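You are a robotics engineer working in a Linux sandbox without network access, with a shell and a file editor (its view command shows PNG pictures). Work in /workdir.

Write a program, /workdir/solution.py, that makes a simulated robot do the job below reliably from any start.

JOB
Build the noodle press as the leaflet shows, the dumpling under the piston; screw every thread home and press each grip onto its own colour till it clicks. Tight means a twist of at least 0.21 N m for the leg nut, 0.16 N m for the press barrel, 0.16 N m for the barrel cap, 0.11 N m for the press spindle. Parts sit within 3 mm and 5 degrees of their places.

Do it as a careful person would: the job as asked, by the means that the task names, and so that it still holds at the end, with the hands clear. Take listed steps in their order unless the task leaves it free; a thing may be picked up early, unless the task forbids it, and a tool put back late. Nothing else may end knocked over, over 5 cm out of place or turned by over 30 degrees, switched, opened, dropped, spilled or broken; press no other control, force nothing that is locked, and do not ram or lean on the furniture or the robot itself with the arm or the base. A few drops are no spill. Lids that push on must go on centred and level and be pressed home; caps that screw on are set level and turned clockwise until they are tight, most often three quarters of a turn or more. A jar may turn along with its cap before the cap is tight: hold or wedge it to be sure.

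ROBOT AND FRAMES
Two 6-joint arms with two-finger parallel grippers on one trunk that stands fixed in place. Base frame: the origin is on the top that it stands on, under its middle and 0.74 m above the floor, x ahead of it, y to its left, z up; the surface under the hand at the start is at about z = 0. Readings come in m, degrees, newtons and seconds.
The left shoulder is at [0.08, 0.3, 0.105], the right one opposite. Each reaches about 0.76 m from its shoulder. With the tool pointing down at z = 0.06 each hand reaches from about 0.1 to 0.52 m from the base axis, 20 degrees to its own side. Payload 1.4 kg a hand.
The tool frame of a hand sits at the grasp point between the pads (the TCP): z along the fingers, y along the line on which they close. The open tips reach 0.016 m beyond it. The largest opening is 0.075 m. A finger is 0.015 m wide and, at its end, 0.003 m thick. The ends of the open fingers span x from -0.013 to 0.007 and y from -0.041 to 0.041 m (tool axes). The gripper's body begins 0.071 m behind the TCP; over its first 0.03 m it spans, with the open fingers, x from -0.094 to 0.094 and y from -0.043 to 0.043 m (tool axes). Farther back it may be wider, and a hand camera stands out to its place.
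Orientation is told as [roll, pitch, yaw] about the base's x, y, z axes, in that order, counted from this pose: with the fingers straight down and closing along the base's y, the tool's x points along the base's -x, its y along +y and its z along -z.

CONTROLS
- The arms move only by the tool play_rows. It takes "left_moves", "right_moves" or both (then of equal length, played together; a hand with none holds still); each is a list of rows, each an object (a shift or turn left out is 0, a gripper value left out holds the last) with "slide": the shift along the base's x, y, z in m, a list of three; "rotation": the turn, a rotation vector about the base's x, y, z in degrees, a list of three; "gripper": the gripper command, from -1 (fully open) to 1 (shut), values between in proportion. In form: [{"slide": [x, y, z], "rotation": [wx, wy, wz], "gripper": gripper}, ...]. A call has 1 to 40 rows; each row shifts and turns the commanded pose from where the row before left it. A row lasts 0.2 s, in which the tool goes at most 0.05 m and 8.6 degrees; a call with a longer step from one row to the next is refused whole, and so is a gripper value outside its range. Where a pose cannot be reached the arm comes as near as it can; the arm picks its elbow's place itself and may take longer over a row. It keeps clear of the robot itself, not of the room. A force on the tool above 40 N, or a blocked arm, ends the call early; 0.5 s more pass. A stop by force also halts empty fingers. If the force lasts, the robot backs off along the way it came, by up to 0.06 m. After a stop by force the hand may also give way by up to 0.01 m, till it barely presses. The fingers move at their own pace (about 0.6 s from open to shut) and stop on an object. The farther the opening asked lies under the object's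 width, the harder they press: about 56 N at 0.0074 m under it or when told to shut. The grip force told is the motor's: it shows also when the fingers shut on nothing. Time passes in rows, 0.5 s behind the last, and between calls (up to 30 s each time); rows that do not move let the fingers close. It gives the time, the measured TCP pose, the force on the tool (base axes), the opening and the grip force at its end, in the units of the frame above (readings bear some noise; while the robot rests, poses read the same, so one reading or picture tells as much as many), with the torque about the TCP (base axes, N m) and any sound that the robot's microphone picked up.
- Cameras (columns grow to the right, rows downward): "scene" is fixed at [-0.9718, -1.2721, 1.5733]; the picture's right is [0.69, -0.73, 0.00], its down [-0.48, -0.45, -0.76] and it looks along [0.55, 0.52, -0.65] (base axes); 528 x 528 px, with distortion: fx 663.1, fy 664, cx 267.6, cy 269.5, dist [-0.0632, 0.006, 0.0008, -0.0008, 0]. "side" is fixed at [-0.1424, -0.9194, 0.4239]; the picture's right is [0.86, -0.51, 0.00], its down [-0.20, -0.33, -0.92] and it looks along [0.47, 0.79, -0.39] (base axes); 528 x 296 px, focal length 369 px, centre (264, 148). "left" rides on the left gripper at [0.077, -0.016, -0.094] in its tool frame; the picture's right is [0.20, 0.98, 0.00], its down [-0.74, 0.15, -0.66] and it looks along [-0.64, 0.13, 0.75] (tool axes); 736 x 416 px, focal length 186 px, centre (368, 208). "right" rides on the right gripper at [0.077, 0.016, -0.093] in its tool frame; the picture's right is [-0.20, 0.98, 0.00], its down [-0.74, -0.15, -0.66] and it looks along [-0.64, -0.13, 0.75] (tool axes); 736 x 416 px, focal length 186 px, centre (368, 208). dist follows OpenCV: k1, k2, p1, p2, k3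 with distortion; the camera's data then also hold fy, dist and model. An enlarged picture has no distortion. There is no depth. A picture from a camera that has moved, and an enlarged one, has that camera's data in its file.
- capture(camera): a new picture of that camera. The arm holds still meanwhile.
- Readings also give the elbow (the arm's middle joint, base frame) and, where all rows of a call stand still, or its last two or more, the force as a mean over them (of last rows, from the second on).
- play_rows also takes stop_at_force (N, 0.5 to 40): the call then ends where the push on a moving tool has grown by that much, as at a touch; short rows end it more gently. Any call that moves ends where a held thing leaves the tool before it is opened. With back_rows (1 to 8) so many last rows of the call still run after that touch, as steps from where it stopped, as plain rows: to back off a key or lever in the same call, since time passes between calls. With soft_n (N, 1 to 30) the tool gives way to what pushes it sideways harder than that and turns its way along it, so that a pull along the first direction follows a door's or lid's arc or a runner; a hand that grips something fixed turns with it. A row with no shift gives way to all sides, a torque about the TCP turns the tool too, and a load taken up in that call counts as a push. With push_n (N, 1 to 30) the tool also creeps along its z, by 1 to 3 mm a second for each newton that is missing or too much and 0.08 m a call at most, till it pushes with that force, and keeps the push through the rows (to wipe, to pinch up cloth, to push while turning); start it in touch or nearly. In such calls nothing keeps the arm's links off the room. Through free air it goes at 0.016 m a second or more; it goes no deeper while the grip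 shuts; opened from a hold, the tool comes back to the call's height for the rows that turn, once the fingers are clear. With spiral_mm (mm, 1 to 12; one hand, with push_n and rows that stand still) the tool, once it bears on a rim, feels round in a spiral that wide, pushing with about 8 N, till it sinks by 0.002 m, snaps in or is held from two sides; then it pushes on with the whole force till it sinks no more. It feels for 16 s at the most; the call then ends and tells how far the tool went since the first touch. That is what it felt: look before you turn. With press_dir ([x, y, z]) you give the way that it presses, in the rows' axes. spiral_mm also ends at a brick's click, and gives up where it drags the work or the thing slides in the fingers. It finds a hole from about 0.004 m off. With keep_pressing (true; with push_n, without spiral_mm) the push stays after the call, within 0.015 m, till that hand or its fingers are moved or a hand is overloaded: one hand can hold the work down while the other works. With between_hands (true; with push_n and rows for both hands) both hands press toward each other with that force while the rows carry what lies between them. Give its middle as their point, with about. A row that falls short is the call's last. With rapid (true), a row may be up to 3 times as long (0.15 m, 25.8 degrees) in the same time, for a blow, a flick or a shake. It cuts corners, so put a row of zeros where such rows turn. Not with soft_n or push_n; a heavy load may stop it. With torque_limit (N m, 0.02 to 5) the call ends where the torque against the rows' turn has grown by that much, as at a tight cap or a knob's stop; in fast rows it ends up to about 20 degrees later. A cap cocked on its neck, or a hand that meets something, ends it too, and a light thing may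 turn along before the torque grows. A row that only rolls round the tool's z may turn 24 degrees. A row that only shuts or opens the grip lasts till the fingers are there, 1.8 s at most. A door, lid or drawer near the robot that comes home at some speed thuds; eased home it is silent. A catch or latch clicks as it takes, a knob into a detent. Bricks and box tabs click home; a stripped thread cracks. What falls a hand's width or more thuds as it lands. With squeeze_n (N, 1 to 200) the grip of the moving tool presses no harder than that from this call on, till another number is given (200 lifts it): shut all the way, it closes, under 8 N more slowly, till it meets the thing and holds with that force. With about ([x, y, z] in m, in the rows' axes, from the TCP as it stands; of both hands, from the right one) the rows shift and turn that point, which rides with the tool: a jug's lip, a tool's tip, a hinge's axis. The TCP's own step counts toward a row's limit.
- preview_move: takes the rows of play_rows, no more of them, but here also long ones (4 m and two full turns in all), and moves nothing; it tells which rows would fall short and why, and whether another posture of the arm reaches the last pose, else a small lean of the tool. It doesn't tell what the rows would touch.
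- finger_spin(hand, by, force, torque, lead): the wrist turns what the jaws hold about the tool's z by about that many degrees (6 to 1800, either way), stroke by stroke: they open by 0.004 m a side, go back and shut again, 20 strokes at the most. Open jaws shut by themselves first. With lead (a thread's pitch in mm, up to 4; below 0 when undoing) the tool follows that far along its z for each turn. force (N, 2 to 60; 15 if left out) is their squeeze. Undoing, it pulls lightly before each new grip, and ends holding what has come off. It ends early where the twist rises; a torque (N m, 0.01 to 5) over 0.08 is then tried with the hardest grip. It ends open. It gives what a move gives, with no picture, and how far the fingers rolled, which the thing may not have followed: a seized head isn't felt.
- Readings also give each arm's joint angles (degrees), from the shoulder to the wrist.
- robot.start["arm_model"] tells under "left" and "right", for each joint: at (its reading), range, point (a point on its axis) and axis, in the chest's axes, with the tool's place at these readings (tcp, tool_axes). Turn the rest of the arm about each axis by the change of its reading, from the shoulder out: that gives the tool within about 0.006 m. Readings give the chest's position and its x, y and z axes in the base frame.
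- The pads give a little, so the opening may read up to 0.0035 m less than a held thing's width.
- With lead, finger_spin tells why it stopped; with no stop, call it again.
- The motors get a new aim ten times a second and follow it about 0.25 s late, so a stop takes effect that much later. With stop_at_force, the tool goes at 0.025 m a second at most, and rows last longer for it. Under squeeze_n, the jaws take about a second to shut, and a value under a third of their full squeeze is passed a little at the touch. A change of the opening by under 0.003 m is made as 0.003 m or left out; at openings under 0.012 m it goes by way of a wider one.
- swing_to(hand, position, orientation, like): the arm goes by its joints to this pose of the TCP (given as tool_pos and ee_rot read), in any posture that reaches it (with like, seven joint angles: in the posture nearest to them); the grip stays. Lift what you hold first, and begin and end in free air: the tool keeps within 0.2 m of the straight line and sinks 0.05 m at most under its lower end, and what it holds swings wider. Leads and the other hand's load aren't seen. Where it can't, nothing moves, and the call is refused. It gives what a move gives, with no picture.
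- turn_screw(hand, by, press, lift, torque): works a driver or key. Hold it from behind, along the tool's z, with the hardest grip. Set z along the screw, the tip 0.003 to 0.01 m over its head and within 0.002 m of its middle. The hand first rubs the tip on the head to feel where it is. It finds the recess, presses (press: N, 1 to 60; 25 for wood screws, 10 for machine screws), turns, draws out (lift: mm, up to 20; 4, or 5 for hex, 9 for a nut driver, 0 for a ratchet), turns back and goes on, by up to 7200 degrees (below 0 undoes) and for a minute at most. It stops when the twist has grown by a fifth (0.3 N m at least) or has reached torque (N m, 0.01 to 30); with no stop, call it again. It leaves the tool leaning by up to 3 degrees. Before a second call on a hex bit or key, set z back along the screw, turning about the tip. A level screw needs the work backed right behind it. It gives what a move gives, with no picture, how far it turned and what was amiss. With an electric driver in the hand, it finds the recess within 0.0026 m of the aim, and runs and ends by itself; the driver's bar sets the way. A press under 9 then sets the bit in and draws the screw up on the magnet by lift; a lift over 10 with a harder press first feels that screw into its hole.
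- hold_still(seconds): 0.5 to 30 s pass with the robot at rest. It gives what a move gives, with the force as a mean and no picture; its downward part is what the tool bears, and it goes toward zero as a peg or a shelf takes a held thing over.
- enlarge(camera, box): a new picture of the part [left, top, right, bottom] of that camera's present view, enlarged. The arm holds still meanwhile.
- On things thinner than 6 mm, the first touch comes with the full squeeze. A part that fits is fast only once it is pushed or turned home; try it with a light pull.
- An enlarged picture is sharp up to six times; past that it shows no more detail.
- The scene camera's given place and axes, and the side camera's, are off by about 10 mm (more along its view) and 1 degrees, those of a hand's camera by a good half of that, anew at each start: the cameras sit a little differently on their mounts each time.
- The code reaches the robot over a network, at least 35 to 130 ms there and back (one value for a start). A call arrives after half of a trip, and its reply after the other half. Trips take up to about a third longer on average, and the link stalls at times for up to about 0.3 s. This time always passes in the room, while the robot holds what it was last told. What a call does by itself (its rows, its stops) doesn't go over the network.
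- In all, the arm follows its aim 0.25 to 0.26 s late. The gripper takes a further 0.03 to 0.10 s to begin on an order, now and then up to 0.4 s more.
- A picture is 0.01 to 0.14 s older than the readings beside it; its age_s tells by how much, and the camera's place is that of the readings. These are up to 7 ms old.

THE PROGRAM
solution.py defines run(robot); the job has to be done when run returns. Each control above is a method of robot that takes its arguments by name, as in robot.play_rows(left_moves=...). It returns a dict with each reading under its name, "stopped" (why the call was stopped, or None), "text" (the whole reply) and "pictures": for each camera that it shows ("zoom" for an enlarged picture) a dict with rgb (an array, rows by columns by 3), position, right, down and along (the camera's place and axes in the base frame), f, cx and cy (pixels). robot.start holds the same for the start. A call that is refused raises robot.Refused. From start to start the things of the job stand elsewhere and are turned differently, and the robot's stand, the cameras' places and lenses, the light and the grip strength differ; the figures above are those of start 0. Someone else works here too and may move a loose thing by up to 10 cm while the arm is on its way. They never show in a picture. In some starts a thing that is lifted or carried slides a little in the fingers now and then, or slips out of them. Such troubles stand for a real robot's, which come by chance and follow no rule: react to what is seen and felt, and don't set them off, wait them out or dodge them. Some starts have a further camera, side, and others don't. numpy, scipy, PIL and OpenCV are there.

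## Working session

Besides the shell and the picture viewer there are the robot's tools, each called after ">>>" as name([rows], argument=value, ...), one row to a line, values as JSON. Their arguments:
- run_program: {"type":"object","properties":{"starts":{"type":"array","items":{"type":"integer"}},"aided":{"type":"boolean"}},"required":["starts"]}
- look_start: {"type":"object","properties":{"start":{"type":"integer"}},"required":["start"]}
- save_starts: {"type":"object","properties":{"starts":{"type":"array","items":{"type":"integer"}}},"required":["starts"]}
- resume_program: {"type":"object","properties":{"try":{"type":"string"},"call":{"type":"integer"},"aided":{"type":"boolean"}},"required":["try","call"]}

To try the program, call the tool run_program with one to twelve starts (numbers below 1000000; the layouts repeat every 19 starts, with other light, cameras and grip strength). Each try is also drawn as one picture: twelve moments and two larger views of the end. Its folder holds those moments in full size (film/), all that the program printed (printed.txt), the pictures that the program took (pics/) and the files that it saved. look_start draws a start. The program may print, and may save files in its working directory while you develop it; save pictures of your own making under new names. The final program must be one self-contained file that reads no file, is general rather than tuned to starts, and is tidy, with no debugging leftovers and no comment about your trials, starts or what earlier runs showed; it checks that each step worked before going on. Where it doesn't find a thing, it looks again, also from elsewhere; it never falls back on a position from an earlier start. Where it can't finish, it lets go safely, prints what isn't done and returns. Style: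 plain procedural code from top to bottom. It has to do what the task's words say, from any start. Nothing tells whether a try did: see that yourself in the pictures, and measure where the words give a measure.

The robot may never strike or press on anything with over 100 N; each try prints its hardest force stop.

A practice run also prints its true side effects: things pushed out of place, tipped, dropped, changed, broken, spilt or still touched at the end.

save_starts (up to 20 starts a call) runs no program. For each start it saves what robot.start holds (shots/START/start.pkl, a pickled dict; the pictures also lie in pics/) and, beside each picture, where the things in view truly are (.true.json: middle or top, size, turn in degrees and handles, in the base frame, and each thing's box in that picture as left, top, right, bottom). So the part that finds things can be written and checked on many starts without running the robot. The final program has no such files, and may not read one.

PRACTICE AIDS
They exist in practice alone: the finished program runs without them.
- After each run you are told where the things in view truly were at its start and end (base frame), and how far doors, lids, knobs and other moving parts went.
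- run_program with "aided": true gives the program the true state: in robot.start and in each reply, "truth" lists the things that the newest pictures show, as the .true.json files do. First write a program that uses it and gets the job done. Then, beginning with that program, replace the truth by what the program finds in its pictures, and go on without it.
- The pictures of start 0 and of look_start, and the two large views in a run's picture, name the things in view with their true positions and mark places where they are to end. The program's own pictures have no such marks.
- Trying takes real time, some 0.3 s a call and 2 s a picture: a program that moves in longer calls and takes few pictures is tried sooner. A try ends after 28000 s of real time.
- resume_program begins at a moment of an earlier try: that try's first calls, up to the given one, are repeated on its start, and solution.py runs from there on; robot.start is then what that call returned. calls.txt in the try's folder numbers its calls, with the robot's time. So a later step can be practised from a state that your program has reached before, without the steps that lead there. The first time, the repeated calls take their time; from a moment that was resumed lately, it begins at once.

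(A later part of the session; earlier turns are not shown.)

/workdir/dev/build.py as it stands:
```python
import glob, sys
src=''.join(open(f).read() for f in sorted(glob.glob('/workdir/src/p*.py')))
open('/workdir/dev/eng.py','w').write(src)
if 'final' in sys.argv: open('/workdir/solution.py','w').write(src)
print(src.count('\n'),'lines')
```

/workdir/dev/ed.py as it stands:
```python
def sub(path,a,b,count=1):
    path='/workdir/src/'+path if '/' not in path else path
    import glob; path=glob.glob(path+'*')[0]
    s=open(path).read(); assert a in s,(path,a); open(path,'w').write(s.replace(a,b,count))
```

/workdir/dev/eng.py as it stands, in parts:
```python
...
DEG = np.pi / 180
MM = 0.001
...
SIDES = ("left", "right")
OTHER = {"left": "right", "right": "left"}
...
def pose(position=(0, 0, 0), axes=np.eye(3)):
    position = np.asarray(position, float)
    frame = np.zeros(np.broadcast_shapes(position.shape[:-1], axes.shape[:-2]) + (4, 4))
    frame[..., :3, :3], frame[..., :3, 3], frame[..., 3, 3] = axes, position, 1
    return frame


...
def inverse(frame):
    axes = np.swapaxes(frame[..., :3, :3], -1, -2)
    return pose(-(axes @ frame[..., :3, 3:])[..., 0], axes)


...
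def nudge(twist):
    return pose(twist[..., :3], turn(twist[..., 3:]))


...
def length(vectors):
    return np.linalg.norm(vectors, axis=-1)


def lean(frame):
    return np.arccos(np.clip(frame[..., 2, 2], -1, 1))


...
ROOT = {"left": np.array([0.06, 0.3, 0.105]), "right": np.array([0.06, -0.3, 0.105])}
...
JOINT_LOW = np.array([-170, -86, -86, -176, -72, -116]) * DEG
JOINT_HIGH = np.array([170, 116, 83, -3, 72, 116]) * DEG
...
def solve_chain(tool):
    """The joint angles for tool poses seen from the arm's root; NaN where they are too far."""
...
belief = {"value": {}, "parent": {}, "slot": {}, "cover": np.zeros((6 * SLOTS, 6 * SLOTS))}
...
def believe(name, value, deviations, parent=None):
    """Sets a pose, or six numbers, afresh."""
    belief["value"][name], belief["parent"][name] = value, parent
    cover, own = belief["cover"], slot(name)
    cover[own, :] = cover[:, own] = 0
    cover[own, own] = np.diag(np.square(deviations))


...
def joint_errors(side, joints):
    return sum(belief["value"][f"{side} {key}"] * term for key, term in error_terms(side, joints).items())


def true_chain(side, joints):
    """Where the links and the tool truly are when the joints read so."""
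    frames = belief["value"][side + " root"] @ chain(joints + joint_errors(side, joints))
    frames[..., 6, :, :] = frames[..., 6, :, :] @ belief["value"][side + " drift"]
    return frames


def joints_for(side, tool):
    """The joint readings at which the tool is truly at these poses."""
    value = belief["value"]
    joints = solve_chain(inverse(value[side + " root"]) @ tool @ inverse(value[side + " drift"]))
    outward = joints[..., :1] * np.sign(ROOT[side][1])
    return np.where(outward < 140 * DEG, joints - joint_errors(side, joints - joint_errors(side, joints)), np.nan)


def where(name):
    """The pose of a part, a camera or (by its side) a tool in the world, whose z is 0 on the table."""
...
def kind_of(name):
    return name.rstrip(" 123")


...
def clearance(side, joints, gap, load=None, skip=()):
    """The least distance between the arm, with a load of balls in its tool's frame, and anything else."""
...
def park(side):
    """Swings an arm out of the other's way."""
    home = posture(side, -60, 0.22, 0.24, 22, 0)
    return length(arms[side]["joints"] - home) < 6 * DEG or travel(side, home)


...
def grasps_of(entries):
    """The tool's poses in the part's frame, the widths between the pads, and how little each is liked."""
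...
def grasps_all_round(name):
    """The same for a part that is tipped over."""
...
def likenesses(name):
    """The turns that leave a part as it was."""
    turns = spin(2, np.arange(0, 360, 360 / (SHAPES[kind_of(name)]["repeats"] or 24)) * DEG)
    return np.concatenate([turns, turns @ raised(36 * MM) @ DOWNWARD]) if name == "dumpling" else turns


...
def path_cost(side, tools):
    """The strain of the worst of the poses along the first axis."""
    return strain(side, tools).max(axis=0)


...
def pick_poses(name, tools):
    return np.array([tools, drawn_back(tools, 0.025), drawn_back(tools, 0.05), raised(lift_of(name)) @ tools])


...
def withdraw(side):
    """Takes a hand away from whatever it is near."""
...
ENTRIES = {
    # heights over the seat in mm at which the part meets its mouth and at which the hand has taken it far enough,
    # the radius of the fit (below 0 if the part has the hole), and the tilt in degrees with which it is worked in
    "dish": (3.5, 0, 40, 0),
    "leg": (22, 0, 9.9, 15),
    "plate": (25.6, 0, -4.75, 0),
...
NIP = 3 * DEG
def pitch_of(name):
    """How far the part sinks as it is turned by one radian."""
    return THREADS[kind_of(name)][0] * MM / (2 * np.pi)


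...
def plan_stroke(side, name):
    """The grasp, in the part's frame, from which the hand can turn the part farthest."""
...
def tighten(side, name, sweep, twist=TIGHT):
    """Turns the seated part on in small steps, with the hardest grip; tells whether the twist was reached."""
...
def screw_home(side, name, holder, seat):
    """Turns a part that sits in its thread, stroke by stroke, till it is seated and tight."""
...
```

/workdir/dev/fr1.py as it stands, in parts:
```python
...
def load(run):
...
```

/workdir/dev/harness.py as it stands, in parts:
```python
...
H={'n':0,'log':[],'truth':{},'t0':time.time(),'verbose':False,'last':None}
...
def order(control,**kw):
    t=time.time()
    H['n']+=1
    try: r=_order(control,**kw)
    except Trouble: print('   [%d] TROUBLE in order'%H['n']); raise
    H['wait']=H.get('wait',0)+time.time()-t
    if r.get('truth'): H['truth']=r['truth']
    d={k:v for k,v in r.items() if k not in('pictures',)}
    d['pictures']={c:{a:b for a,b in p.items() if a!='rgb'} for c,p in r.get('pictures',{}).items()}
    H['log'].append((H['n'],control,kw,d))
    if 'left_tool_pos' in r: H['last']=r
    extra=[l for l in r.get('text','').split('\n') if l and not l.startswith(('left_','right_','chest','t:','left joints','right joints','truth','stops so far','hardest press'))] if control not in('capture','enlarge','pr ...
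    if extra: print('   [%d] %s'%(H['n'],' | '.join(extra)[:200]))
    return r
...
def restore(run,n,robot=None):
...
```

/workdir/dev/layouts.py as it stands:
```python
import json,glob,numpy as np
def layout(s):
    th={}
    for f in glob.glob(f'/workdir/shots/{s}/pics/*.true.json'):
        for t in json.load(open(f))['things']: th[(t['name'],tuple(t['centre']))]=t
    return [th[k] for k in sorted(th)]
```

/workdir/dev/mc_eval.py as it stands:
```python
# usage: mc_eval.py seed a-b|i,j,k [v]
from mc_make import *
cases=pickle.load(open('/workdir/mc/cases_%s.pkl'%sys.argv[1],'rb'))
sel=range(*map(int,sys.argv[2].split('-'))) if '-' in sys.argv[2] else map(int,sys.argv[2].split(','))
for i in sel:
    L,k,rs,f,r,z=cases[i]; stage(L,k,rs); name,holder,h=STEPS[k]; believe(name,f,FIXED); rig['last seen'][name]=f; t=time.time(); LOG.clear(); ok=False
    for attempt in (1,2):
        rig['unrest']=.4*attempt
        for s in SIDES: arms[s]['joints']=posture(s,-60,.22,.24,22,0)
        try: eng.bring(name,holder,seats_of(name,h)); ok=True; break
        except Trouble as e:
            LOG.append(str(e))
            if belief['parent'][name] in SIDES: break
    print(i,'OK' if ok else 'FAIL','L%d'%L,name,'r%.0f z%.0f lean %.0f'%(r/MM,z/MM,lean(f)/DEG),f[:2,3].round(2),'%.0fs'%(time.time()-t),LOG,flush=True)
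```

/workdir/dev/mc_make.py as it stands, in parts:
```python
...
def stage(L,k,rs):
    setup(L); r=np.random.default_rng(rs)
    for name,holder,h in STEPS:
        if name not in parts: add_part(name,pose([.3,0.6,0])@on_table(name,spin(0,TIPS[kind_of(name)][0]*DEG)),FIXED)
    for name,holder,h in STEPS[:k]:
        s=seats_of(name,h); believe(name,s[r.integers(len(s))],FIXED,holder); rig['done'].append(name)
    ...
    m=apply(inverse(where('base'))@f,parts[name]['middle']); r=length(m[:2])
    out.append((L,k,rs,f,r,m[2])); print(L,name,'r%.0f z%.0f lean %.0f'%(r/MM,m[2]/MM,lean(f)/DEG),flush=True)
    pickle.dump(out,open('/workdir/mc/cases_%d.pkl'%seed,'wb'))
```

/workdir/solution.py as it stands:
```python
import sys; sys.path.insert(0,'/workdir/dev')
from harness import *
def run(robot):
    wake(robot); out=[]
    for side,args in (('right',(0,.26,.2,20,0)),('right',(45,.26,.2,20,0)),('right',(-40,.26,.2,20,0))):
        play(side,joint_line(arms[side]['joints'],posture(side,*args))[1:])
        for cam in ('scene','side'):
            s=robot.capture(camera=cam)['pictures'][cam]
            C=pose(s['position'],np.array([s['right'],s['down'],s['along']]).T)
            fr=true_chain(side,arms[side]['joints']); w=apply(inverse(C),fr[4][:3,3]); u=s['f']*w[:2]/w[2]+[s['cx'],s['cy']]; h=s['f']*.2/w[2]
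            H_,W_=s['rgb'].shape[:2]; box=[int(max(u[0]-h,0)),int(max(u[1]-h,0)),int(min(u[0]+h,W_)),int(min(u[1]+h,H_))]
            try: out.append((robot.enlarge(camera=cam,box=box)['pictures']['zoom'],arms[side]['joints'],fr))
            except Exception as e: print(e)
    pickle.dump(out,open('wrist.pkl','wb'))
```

```bash
cd /workdir; PYTHONPATH=dev python - <<'E'
from ed import sub
sub('p2','3: np.array([(0, 0, -40, 42), (40, 0, -30, 36)] + [(x, 0, -74, 42) for x in (-20, 20, 50, 78)]) * MM,',
 '3: np.array([(0, 0, -40, 42), (32, 0, -28, 34)] + [(x, 0, -74, 42) for x in (-20, 25, 72)]) * MM,')
sub('p5','''    other = other[other[:, 3] > 0.004]
''','''    other = other[(other[:, 3] > 0.004) & (OTHER[side] not in skip)]
''')
sub('p5','''    """The least distance between the arm, with a load of balls in its tool's frame, and anything else."""''',
'''    """The least distance between the arm, with a load of balls in its tool's frame, and all but the skipped parts or arm."""''')
sub('p7','''    room = clearance(side, joints_for(side, paths), gap, skip=skip)
''','''    room = clearance(side, joints_for(side, paths), gap, skip=[OTHER[side], *skip])
''')
sub('p9','clearance(side, joints, gap, skip=[name]) > 0))','clearance(side, joints, gap, skip=[name, OTHER[side]]) > 0))')
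sub('p9','''    travel_left = ENTRIES[kind_of(name)][1] * MM / pitch_of(name) + 4 * np.pi
''','''    if plan_stroke(OTHER[side], name)["worth"] > 1.3 * max(plan_stroke(side, name)["worth"], 0) + 15 * DEG:
        withdraw(side)
        side = OTHER[side]
    park(OTHER[side])
    travel_left = ENTRIES[kind_of(name)][1] * MM / pitch_of(name) + 4 * np.pi
''')
sub('p9','''            if tighten(side, name, plan["sweep"]):
                return
''','''            if tighten(side, name, plan["sweep"]):
                withdraw(side)
                return
''')
sub('pa','''                screw_home(side, name, holder, seat)
                withdraw(side)
''','''                screw_home(side, name, holder, seat)
''')
sub('pa','tighten(side, "spindle", 4 * NIP, 0.25)','tighten(side, "spindle", 8 * NIP, 0.33)')
sub('pa','''        except Trouble as trouble:
            print(f"{name}: {trouble}")''','''        except Exception as trouble:
            print(f"{name}: {trouble}")''')
sub('pa','''        except Trouble as trouble:
            print(f"leaving: {trouble}")''','''        except Exception as trouble:
            print(f"leaving: {trouble}")''')
E
cat >> dev/traced.py <<'E'

def _print(*a,**k):
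    e=sys.exc_info()[1]
    if e is not None and not isinstance(e,Trouble): traceback.print_exc(file=sys.stdout)
    builtins.print(*a,**k)
eng.print=_print
E
python - <<'E'
s=open('/workdir/dev/harness.py').read()
s=s.replace("except Trouble: print('   [%d] TROUBLE in order'%H['n']); raise","except Trouble as e: print('   [%d] TROUBLE in order: %s'%(H['n'],e)); raise")
open('/workdir/dev/harness.py','w').write(s)
E
python dev/build.py; cat dev/pinch1.py; cd dev; time python plantest.py plain 6,7 v 2>&1 | cut -c1-200; grep -n "green grip\|red grip" ../runs/069*/trace.txt | head -3; sed -n '/take barrel/,/DONE barrel/p' ../runs/069*/trace.txt | cut -c1-180
```

```text
2518 lines
from pinch0 import *
for L in range(19):
    assembled(L); out=[]
    for yaw in range(0,360,20):
        belief['value']['spindle']=raised(.006)@spin(2,yaw*DEG); name='green grip'
        try:
            side,g=plan_pinch(name); paths=pick_poses(name,where(name)@g)[:3]
            out.append('%s%.1f'%(side[0],(path_cost(side,paths[:,None])+crowding(side,paths[:,None],PINCH_GAP))[0]))
        except Trouble: out.append('----')
    print(L,where('base')[:2,3].round(2),' '.join(out),flush=True)
6 dish None OK [0.27 0.45] gap 34 0s ['l c0.8/0.6 t33']
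6 leg 1 None OK [ 0.48 -0.21] gap 0 0s ['r c0.9/0.4 t15']
6 leg 2 None OK [ 0.48 -0.16] gap 0 0s ['r c1.5/0.9 t15']
6 leg 3 None OK [ 0.48 -0.11] gap 0 0s ['r c1.3/0.5 t15', 'down 0', 'l c0.6/0.3 t8']
6 plate None OK [0.32 0.28] gap 36 0s ['l c0.8/0.7 t15']
6 nut 1 None OK [ 0.3  -0.24] gap 71 0s ['r c0.6/0.4 t15']
6 nut 2 None OK [ 0.38 -0.35] gap 50 0s ['r c1.3/1.0 t23']
6 nut 3 None OK [0.5  0.06] gap 45 0s ['l c1.4/0.4 t15']
6 die None OK [ 0.22 -0.39] gap 92 0s ['r c1.4/1.2 t15']
6 barrel None OK [0.42 0.45] gap 134 0s ['l c0.9/0.5 t15']
6 dumpling None OK [0.48 0.14] gap 55 0s ['l c1.4/1.0 t23']
6 piston None OK [ 0.19 -0.16] gap 65 0s ['l c1.3/0.7 t30']
6 cap None OK [ 0.31 -0.13] gap 64 0s ['r c1.9/1.6 t30']
6 spindle None OK [ 0.47 -0.27] gap -1 55s ['r c2.2/1.9 t45']
6 red grip None OK [ 0.09 -0.14] gap 34 1s ['r c0.9/0.2 t30']
missing green grip
6 green grip None OK [0.3 0.6] gap 193 1s ['l c0.3/0.3 t45']
7 dish None OK [0.26 0.69] gap 76 0s ['l c0.9/0.6 t33']
7 leg 1 None OK [0.46 0.05] gap 0 0s ['l c1.3/0.4 t23']
7 leg 2 None OK [0.48 0.  ] gap 0 0s ['l c1.7/0.5 t30']
7 leg 3 None OK [ 0.49 -0.05] gap 0 0s ['l c2.7/1.1 t38']
7 plate None OK [0.31 0.48] gap 41 0s ['l c1.0/0.4 t8']
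7 nut 1 None OK [ 0.08 -0.05] gap 29 0s ['l c0.9/0.4 t8']
7 nut 2 None OK [0.18 0.41] gap 65 0s ['l c0.6/0.4 t8']
7 nut 3 None OK [0.22 0.07] gap 106 0s ['l c0.5/0.4 t8']
7 die None OK [0.5  0.23] gap 33 0s ['l c1.1/0.7 t15']
7 barrel None OK [0.54 0.64] gap 105 0s ['l c3.0/1.0 t38']
7 dumpling None OK [0.42 0.75] gap 248 0s ['l c2.9/1.1 t30']
7 piston None OK [0.16 0.24] gap 37 0s ['l c1.5/1.0 t15']
7 cap None OK [ 0.37 -0.01] gap 49 0s ['l c1.7/1.1 t23']
7 spindle None OK [ 0.5 -0.1] gap -1 53s ['l c5.4/2.6 t60']
7 red grip None OK [ 0.18 -0.22] gap 56 5s ['r c1.2/0.8 t0', 'down 90', 'l c0.7/0.3 t15']
missing green grip
7 green grip None OK [0.3 0.6] gap 190 1s ['l c0.3/0.2 t45']
300:[1005 t1730] take red grip right cost 0.61 placing 0.16 tilt 68 [ 0.138 -0.17   0.01 ]
301:   [1013 t1738] way round red grip 0.86
302:   [1013 t1738] way round red grip 0.73
[536 t887] take barrel left cost 1.88 placing 0.40 tilt 23 [0.584 0.189 0.   ]
[552 t908] set down barrel
   [559 t920] lowered [-1.   2.7 -0.4 -0.1 -0.4] F[-2 -1  6] T0.07 g54.6 [([0.188, 0.042], 50.0, 0, 0.0)]
[570 t926] take barrel left cost 0.56 placing 0.12 tilt 0 [0.181 0.043 0.   ]
[586 t943] set down barrel
   [592 t950] lowered [ 4.5 -1.   0.3 -0.4 -0.8] F[ 1 -4  7] T0.01 g54.6 [([0.168, -0.004], 35.0, 0, 0.0)]
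[598 t955] take barrel left cost 2.99 placing 2.80 tilt 38 [ 0.161 -0.003  0.   ]
   [619 t979] fit [ 1.4 -0.1 22.5 -0.4 -0.6] [ 6.3 -1.6 22.4 -0.  -0.5] F[-2  6 -7] T-0.03 g54.5 [([0.323, -0.161], 74.0, 1, 0.116)]
   [623 t984] fit [ 0.7  0.4  7.  -0.2 -0.4] [ 0.5 -0.3  6.4 -0.  -0.2] F[ 3 -3  3] T-0.03 g54.2 [([0.317, -0.157], 72.0, 0, 0.1)]
   [623 t984] entered [ 0.5 -0.3  6.4 -0.  -0.2] F[ 3 -3  3] T-0.03 g54.2
   [626 t986] height 6.1
   [631 t996] wind 135/135 tilt 62 z100.0 F[-5  0 -4] T-0.01 g54.5 [([0.317, -0.157], -47.0, 0, 0.099)]
   [636 t1007] wind 135/135 tilt 62 z99.2 F[-7 -2  0] T0.00 g54.0 [([0.318, -0.157], -74.0, 0, 0.099)]
   [637 t1007] height 5.3
   [641 t1017] wind 135/135 tilt 68 z99.3 F[-7 -4 -1] T0.03 g54.1 [([0.318, -0.157], -95.0, 0, 0.099)]
   [644 t1026] wind 136/135 tilt 60 z98.5 F[-8 -2 -6] T0.01 g54.2 [([0.318, -0.156], -120.0, 1, 0.099)]
   [645 t1026] height 5.0
   [650 t1038] wind 136/135 tilt 62 z99.0 F[-8 -1  0] T0.02 g54.1 [([0.318, -0.157], -141.0, 0, 0.099)]
   [654 t1048] wind 135/135 tilt 61 z98.3 F[-9 -3 -2] T-0.03 g54.2 [([0.318, -0.157], 175.0, 0, 0.099)]
   [655 t1048] height 4.7
   [659 t1058] wind 136/135 tilt 62 z98.8 F[  5 -10  -1] T-0.02 g53.9 [([0.318, -0.157], 127.0, 0, 0.098)]
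   [664 t1069] wind 135/135 tilt 62 z98.0 F[-4  0  0] T0.01 g54.2 [([0.317, -0.157], 61.0, 0, 0.098)]
   [665 t1069] height 3.6
   [670 t1081] wind 135/135 tilt 68 z107.2 F[-8 -2  0] T0.01 g54.4 [([0.318, -0.157], 19.0, 0, 0.098)]
   [675 t1091] wind 135/135 tilt 69 z106.4 F[-8 -1  0] T0.05 g54.2 [([0.318, -0.156], -3.0, 1, 0.098)]
barrel: it does not sit in its thread
   [683 t1106] looked from elsewhere barrel 0.78 [([0.318, -0.157], -15.0, 0, 0.098)]
   [684 t1106] height 2.8
   [692 t1126] wind 184/185 tilt 7 z97.9 F[0 0 2] T0.07 g55.0 [([0.318, -0.157], 161.0, 0, 0.097)]
   [694 t1135] wind 194/195 tilt 7 z96.8 F[0 1 0] T0.08 g54.0 [([0.318, -0.157], -35.0, 0, 0.095)]
   [695 t1135] height 1.3
   [697 t1145] wind 233/235 tilt 1 z95.3 F[3 1 3] T0.16 g55.1 [([0.317, -0.157], 92.0, 0, 0.094)]
   [699] stopped in row 4 (right hand): the torque grew by the amount asked; the commanded pose is now the measured one
   [699 t1152] wind 11/230 tilt 1 z95.2 F[3 1 1] T-0.22 g55.2 [([0.317, -0.157], 88.0, 0, 0.094)]
   [701 t1153] height 0.0
   [702 t1155] tighten barrel [-3.0, -124.0, 91.0, -94.0]
   [704 t1158] wind -0/3 tilt 1 z95.1 F[-2 -2  0] T-0.02 g54.4 [([0.318, -0.157], 91.0, 0, 0.094)]
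   [705 t1159] wind 2/3 tilt 1 z95.1 F[-1 -5  0] T0.18 g54.4 [([0.318, -0.157], 89.0, 0, 0.094)]
   [706 t1161] wind 3/3 tilt 2 z95.0 F[-1 -6  0] T0.23 g54.4 [([0.318, -0.156], 86.0, 1, 0.094)]
   [707 t1162] wind 3/3 tilt 2 z95.0 F[-3 -8  1] T0.23 g54.4 [([0.318, -0.156], 83.0, 1, 0.094)]
   [708 t1164] wind 3/3 tilt 2 z95.0 F[-4 -8 -1] T0.31 g54.4 [([0.319, -0.156], 81.0, 1, 0.094)]
   [709 t1165] wind 3/3 tilt 3 z95.0 F[-4 -8  0] T0.22 g54.2 [([0.319, -0.155], 78.0, 1, 0.094)]
   [710 t1166] wind 3/3 tilt 3 z95.0 F[-3 -8  1] T0.32 g54.2 [([0.319, -0.155], 76.0, 1, 0.094)]
   [711 t1168] wind 3/3 tilt 4 z94.9 F[-5 -7  0] T0.34 g54.1 [([0.319, -0.154], 74.0, 2, 0.094)]
   [712 t1169] wind 2/3 tilt 4 z94.9 F[-2 -6  0] T0.56 g54.1 [([0.32, -0.154], 72.0, 2, 0.094)]
   [712 t1169] tightened True twist 0.57 F[-2 -6  0] T0.56 g54.1 [-3.0, -124.0, 72.0, -94.0]
[716 t1176] DONE barrel [([0.317, -0.157], 72.0, 0, 0.094)]
real	2m0.726s
user	1m52.692s
sys	0m9.312s
```

```bash
cd /workdir/dev; python -m cProfile -s cumtime plantest.py plain 6 2>&1 | head -40 | cut -c1-150
```

```text
6 leg 3 None OK [ 0.48 -0.11] gap 0 0s ['r c1.3/0.5 t15', 'down 0', 'l c0.6/0.3 t8']
missing green grip
         7610043 function calls (7536709 primitive calls) in 61.758 seconds

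   Ordered by: cumulative time

   ncalls  tottime  percall  cumtime  percall filename:lineno(function)
    381/1    0.008    0.000   61.759   61.759 {built-in method builtins.exec}
        1    0.000    0.000   61.759   61.759 plantest.py:1(<module>)
        1    0.002    0.002   60.939   60.939 plantest.py:41(build)
       16    0.003    0.000   60.805    3.800 eng.py:2335(bring)
       59    0.100    0.002   60.278    1.022 eng.py:1693(plan_move)
        2    0.000    0.000   56.711   28.355 eng.py:2321(plan_shift)
        3    0.003    0.001   56.551   18.850 eng.py:2305(handy_rests)
       41    0.001    0.000   56.463    1.377 eng.py:2292(plan_from)
      253    0.001    0.000   50.705    0.200 eng.py:1658(path_cost)
      253    1.656    0.007   50.697    0.200 eng.py:1640(strain)
     1635    1.170    0.001   48.156    0.029 eng.py:485(joints_for)
     7042    0.021    0.000   46.147    0.007 eng.py:474(joint_errors)
     7059    0.587    0.000   45.594    0.006 eng.py:468(error_terms)
     7059   15.583    0.002   44.976    0.006 eng.py:140(gravity_torques)
    10831   10.801    0.001   24.445    0.002 eng.py:110(chain)
    70650    8.679    0.000    9.455    0.000 eng.py:39(spin)
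     1195    0.030    0.000    8.923    0.007 eng.py:1687(crowding)
     1212    0.785    0.001    7.206    0.006 eng.py:955(clearance)
   121117    5.293    0.000    5.293    0.000 {method 'reduce' of 'numpy.ufunc' objects}
    19528    4.563    0.000    4.597    0.000 shape_base.py:380(stack)
    42547    1.618    0.000    3.467    0.000 numeric.py:1556(cross)
     1635    2.214    0.001    3.117    0.002 eng.py:118(solve_chain)
     3772    0.044    0.000    3.006    0.001 eng.py:478(true_chain)
     8381    0.010    0.000    2.692    0.000 {method 'min' of 'numpy.ndarray' objects}
     8397    0.005    0.000    2.682    0.000 _methods.py:45(_amin)
     2424    0.029    0.000    2.315    0.001 eng.py:566(arm_balls)
    42439    0.035    0.000    1.872    0.000 {method 'sum' of 'numpy.ndarray' objects}
       56    0.004    0.000    1.844    0.033 __init__.py:1(<module>)
    42439    0.021    0.000    1.837    0.000 _methods.py:49(_sum)
   130131    0.414    0.000    1.555    0.000 numeric.py:1482(moveaxis)
     7401    1.176    0.000    1.526    0.000 eng.py:325(distance_to)
     1465    0.184    0.000    1.038    0.001 eng.py:135(joint_room)
    34911    0.047    0.000    0.989    0.000 eng.py:84(length)
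```

```bash
cd /workdir; PYTHONPATH=dev python - <<'E'
from ed import sub
sub('p3','''def joints_for(side, tool):
    """The joint readings at which the tool is truly at these poses."""
    value = belief["value"]
    joints = solve_chain(inverse(value[side + " root"]) @ tool @ inverse(value[side + " drift"]))
    outward = joints[..., :1] * np.sign(ROOT[side][1])
    return np.where(outward < 140 * DEG, joints - joint_errors(side, joints - joint_errors(side, joints)), np.nan)
''','''def joints_for(side, tool, roughly=False):
    """The joint readings at which the tool is truly at these poses."""
    value = belief["value"]
    joints = solve_chain(inverse(value[side + " root"]) @ tool @ inverse(value[side + " drift"]))
    errors = value[side + " offsets"] if roughly else joint_errors(side, joints - value[side + " offsets"])
    return np.where(joints[..., :1] * np.sign(ROOT[side][1]) < 140 * DEG, joints - errors, np.nan)
''')
sub('p7','''    joints = joints_for(side, tools)
    room, reach''','''    joints = joints_for(side, tools, roughly=True)
    room, reach''')
E
python dev/build.py; cd dev; python - <<'E'
from harness import *
restore('069',842)
rng=np.random.default_rng(0)
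J=rng.uniform(JOINT_LOW,JOINT_HIGH,(3000,6))*[.5,.6,.7,1,1,1]
for s in SIDES:
    T=true_chain(s,J)[:,6]; k=(T[:,2,3]>0)&(T[:,2,3]<.35)&(T[:,2,2]<0.2)&(length(T[:,:2,3]-ROOT[s][:2])>.1)
    j=joints_for(s,T[k]); ok=length(j-J[k])<.1
    e=length(true_chain(s,j[ok])[:,6,:3,3]-T[k][ok][:,:3,3])/MM; print(k.sum(),ok.sum(),np.percentile(e,[50,90,99,100]))
    print(np.nanpercentile(np.abs(joints_for(s,T[k],True)-j)[ok],99,axis=0)/DEG)
E
```

```text
2518 lines
1021 1021 [0.022 0.041 0.069 0.113]
[0.034 0.682 0.009 0.775 0.327 0.022]
987 987 [0.018 0.03  0.044 0.054]
[0.055 0.338 0.293 0.522 0.349 0.007]
```

```bash
cd /workdir/dev; grep FAIL /tmp/ev1.txt | cut -c1-150; (python mc_eval.py 1 117,126,119,231 > /tmp/a1.txt &) ; time python mc_eval.py 1 159,247,254,45 > /tmp/a2.txt; sleep 20; cat /tmp/a1.txt /tmp/a2.txt | cut -c1-200
```

```text
45 FAIL L10 spindle r258 z46 lean 3 [0.41 0.04] 91s ['no grasp was found', 'no grasp was found']
77 FAIL L4 spindle r119 z17 lean 73 [ 0.38 -0.29] 86s ['no grasp was found', 'no grasp was found']
117 FAIL L5 nut 1 r7 z24 lean 0 [ 0.31 -0.16] 39s ['no grasp was found', 'no grasp was found']
119 FAIL L13 nut 3 r288 z20 lean 90 [ 0.47 -0.07] 145s ['no grasp was found', 'no grasp was found']
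126 FAIL L13 red grip r28 z27 lean 90 [0.38 0.2 ] 264s ['no grasp was found', 'no grasp was found']
159 FAIL L5 green grip r76 z25 lean 90 [ 0.3  -0.07] 260s ['no grasp was found', 'no grasp was found']
231 FAIL L13 nut 3 r295 z20 lean 90 [ 0.46 -0.09] 160s ['no grasp was found', 'no grasp was found']
247 FAIL L17 nut 3 r14 z102 lean 139 [ 0.35 -0.24] 173s ['no grasp was found', 'no grasp was found']
253 FAIL L3 spindle r249 z37 lean 47 [ 0.46 -0.48] 91s ['no grasp was found', 'no grasp was found']
254 FAIL L13 red grip r47 z109 lean 180 [0.45 0.18] 277s ['no grasp was found', 'no grasp was found']
117 FAIL L5 nut 1 r7 z24 lean 0 [ 0.31 -0.16] 28s ['no grasp was found', 'no grasp was found']
126 FAIL L13 red grip r28 z27 lean 90 [0.38 0.2 ] 92s ['no grasp was found', 'no grasp was found']
119 FAIL L13 nut 3 r288 z20 lean 90 [ 0.47 -0.07] 40s ['no grasp was found', 'no grasp was found']
231 FAIL L13 nut 3 r295 z20 lean 90 [ 0.46 -0.09] 67s ['no grasp was found', 'no grasp was found']
159 OK L5 green grip r76 z25 lean 90 [ 0.3  -0.07] 60s ['no grasp was found', 'l c5.0/2.2 t51', 'down 90', 'r c2.1/0.3 t15']
247 FAIL L17 nut 3 r14 z102 lean 139 [ 0.35 -0.24] 48s ['no grasp was found', 'no grasp was found']
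254 FAIL L13 red grip r47 z109 lean 180 [0.45 0.18] 82s ['no grasp was found', 'no grasp was found']
45 FAIL L10 spindle r258 z46 lean 3 [0.41 0.04] 25s ['no grasp was found', 'no grasp was found']
real	3m36.225s
user	3m20.775s
sys	0m11.381s
```

```bash
cd /workdir; cat > solution.py <<'E'
import time
def run(robot):
    t=time.time()
    for _ in range(4): robot.play_rows(left_moves=[{"slide":[0,0,0.001]}]*20)
    print(time.strftime('%H:%M:%S',time.gmtime(t)),time.strftime('%H:%M:%S',time.gmtime()))
E
```

```text
(no output)
```

>>> run_program(starts=[0], aided=true)

```text
start 0: the program ran to its end; ended at 15 s after 4 calls; force stops 0; side effects: none; picture: runs/071_start0/film.png
truly, at the start (base frame, m): press base middle [0.271, -0.11, 0.018], turned -90.0 degrees; noodle dish middle [0.197, 0.315, 0.014], turned 89.0 degrees; press leg middle [0.377, -0.289, 0.054], turned -90.0 degrees; press leg middle [0.377, -0.339, 0.054], turned -90.0 degrees; press leg middle [0.377, -0.389, 0.054], turned -90.0 degrees; press top plate middle [0.161, 0.113, 0.009], turned -107.0 degrees; noodle die middle [0.176, -0.401, 0.008], turned -166.0 degrees; rice dumpling middle [0.484, 0.149, 0.02], turned 95.0 degrees; press piston middle [0.246, -0.279, 0.015], turned -157.0 degrees; leg nut middle [0.416, -0.161, 0.007], turned 70.0 degrees; leg nut middle [0.004, -0.213, 0.007], turned 132.0 degrees; leg nut middle [0.032, -0.11, 0.007], turned -141.0 degrees; press barrel middle [0.343, 0.299, 0.039], turned 100.0 degrees; barrel cap middle [0.2, -0.536, 0.014], turned -172.0 degrees; press spindle middle [0.377, -0.449, 0.046], turned 0.0 degrees; red spindle grip middle [0.272, -0.39, 0.011], turned -85.0 degrees
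truly, at the end (base frame, m): press base middle [0.271, -0.11, 0.018], turned -90.0 degrees; noodle dish middle [0.197, 0.315, 0.014], turned 89.0 degrees; press leg middle [0.377, -0.289, 0.054], turned -90.0 degrees; press leg middle [0.377, -0.339, 0.054], turned -90.0 degrees; press leg middle [0.377, -0.389, 0.054], turned -90.0 degrees; press top plate middle [0.161, 0.113, 0.009], turned -107.0 degrees; noodle die middle [0.176, -0.401, 0.008], turned -166.0 degrees; rice dumpling middle [0.484, 0.149, 0.02], turned 95.0 degrees; press piston middle [0.246, -0.279, 0.015], turned -157.0 degrees; leg nut middle [0.416, -0.161, 0.007], turned 70.0 degrees; leg nut middle [0.004, -0.213, 0.007], turned 132.0 degrees; leg nut middle [0.032, -0.11, 0.007], turned -141.0 degrees; press barrel middle [0.343, 0.299, 0.039], turned 100.0 degrees; barrel cap middle [0.2, -0.536, 0.014], turned -172.0 degrees; press spindle middle [0.377, -0.449, 0.046], turned 0.0 degrees; red spindle grip middle [0.272, -0.39, 0.011], turned -85.0 degrees
18:51:37 18:51:45
```

>>> run_program(starts=[1], aided=true)

```text
start 1: the program ran to its end; ended at 11 s after 4 calls; force stops 0; side effects: none; picture: runs/072_start1/film.png
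truly, at the start (base frame, m): press base middle [0.33, 0.227, 0.018], turned -90.0 degrees; noodle dish middle [0.086, 0.532, 0.014], turned 18.0 degrees; press leg middle [0.493, 0.078, 0.054], turned -106.0 degrees; press leg middle [0.48, 0.03, 0.054], turned -106.0 degrees; press leg middle [0.466, -0.018, 0.054], turned -106.0 degrees; press top plate middle [0.398, 0.486, 0.009], turned -20.0 degrees; noodle die middle [0.152, 0.097, 0.008], turned 25.0 degrees; rice dumpling middle [0.482, 0.177, 0.018], turned -75.0 degrees; press piston middle [0.252, -0.169, 0.015], turned -20.0 degrees; leg nut middle [0.405, -0.14, 0.007], turned 93.0 degrees; leg nut middle [0.183, -0.036, 0.007], turned 163.0 degrees; leg nut middle [0.302, 0.04, 0.007], turned -86.0 degrees; press barrel middle [0.322, 0.705, 0.039], turned -150.0 degrees; barrel cap middle [0.102, 0.003, 0.014], turned 93.0 degrees; press spindle middle [0.449, -0.076, 0.046], turned -16.0 degrees; red spindle grip middle [0.237, 0.378, 0.011], turned -88.0 degrees
truly, at the end (base frame, m): press base middle [0.33, 0.227, 0.018], turned -90.0 degrees; noodle dish middle [0.086, 0.532, 0.014], turned 18.0 degrees; press leg middle [0.493, 0.078, 0.054], turned -106.0 degrees; press leg middle [0.48, 0.03, 0.054], turned -106.0 degrees; press leg middle [0.466, -0.018, 0.054], turned -106.0 degrees; press top plate middle [0.398, 0.486, 0.009], turned -20.0 degrees; noodle die middle [0.152, 0.097, 0.008], turned 25.0 degrees; rice dumpling middle [0.482, 0.177, 0.018], turned -75.0 degrees; press piston middle [0.252, -0.169, 0.015], turned -20.0 degrees; leg nut middle [0.405, -0.14, 0.007], turned 93.0 degrees; leg nut middle [0.183, -0.036, 0.007], turned 163.0 degrees; leg nut middle [0.302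, 0.04, 0.007], turned -86.0 degrees; press barrel middle [0.322, 0.705, 0.039], turned -150.0 degrees; barrel cap middle [0.102, 0.003, 0.014], turned 93.0 degrees; press spindle middle [0.449, -0.076, 0.046], turned -16.0 degrees; red spindle grip middle [0.237, 0.378, 0.011], turned -88.0 degrees
18:52:01 18:52:06
```

```bash
cd /workdir/dev; cat > crook.py <<'E'
from mc_make import *
def plan_crooked(name):
    grasps, widths, _ = grasps_all_round(name) if kind_of(name) in GIRTHS else grasps_of(GRASPS[kind_of(name)])
    turns, plans = likenesses(name), []
    limits = np.array([5 * MM, 0, 2 * MM, 28 * DEG, 4 * DEG, 28 * DEG])
    for side in SIDES:
        for width in np.unique(widths):
            for more in (5 * MM, 10 * MM):
                straight = chance.choice(turns, 12000) @ chance.choice(grasps[widths == width], 12000) @ pose(PAD)
                skews = chance.uniform(-1, 1, (len(straight), 6))
                gap = min(width + more, WIDEST)
                for round in range(3):
                    tried = straight @ nudge(skews * limits) @ pose(-PAD)
                    paths = pick_poses(name, where(name) @ tried)[:3]
                    kept = np.flatnonzero(path_cost(side, paths) < np.inf)[:800]
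                    if not len(kept): break
                    room = clearance(side, joints_for(side, paths[:, kept]), gap, skip=[OTHER[side]]).min(axis=0)
                    worth = np.minimum(room / MM, 2.5) - 0.7 * length(skews[kept]) ** 2
                    best = kept[np.argsort(-worth)[:20]]
                    plans.append((worth.max(), room[worth.argmax()] / MM, side, width, more, (skews[best[0]]*limits/[MM,MM,MM,DEG,DEG,DEG]).round(0), lean(paths[0,best[0]]@DOWNWARD)/DEG))
                    chosen = np.repeat(best, 20)
                    straight, skews = straight[chosen], np.clip(skews[chosen] + 0.25 * chance.normal(size=(len(chosen), 6)), -1, 1)
    return sorted(plans, key=lambda p: -p[0])
cases=pickle.load(open('/workdir/mc/cases_%s.pkl'%sys.argv[1],'rb'))
for i in map(int,sys.argv[2].split(',')):
    L,k,rs,f,r,z=cases[i]; stage(L,k,rs); name,holder,h=STEPS[k]; believe(name,f,FIXED); t=time.time()
    P=plan_crooked(name)
    print(i,name,'r%.0f z%.0f lean %.0f'%(r/MM,z/MM,lean(f)/DEG),'%.0fs'%(time.time()-t),[np.round(x,3) if not isinstance(x,str) else x for x in P[0]] if P else None,flush=True)
E
python crook.py 1 45,77,117,119,126,159,231,247,253,254
```

```text
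45 spindle r258 z46 lean 3 5s [np.float64(2.402), np.float64(3.153), 'right', np.float64(0.012), np.float64(0.01), array([ 1., -0.,  0.,  2., -0., -1.]), np.float64(32.723)]
77 spindle r119 z17 lean 73 5s [np.float64(2.446), np.float64(4.382), 'right', np.float64(0.012), np.float64(0.01), array([-1.,  0., -0., -0., -0.,  6.]), np.float64(4.022)]
117 nut 1 r7 z24 lean 0 10s [np.float64(-3.46), np.float64(-2.918), 'left', np.float64(0.027), np.float64(0.01), array([-3., -0.,  0.,  5.,  1., -4.]), np.float64(30.548)]
119 nut 3 r288 z20 lean 90 8s [np.float64(2.403), np.float64(2.9), 'left', np.float64(0.027), np.float64(0.01), array([-1., -0., -0., -3., -1., -3.]), np.float64(46.461)]
126 red grip r28 z27 lean 90 11s [np.float64(-1.367), np.float64(-0.604), 'left', np.float64(0.021), np.float64(0.01), array([ -1.,   0.,  -1., -10.,   1.,  11.]), np.float64(58.565)]
159 green grip r76 z25 lean 90 12s [np.float64(2.431), np.float64(4.396), 'left', np.float64(0.028), np.float64(0.01), array([-1., -0.,  0.,  1.,  1.,  5.]), np.float64(36.436)]
231 nut 3 r295 z20 lean 90 9s [np.float64(2.037), np.float64(2.817), 'right', np.float64(0.027), np.float64(0.01), array([ -0.,  -0.,   0.,  12.,   1., -11.]), np.float64(8.321)]
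247 nut 3 r14 z102 lean 139 9s [np.float64(2.26), np.float64(2.462), 'left', np.float64(0.027), np.float64(0.01), array([ 0., -0., -1., -9.,  0.,  1.]), np.float64(49.437)]
253 spindle r249 z37 lean 47 2s [np.float64(0.339), np.float64(1.001), 'right', np.float64(0.012), np.float64(0.005), array([ 1., -0., -1., 12., -1.,  3.]), np.float64(15.551)]
254 red grip r47 z109 lean 180 13s [np.float64(1.673), np.float64(2.324), 'right', np.float64(0.021), np.float64(0.01), array([ -1.,   0.,  -1.,  -5.,   0., -14.]), np.float64(66.815)]
```

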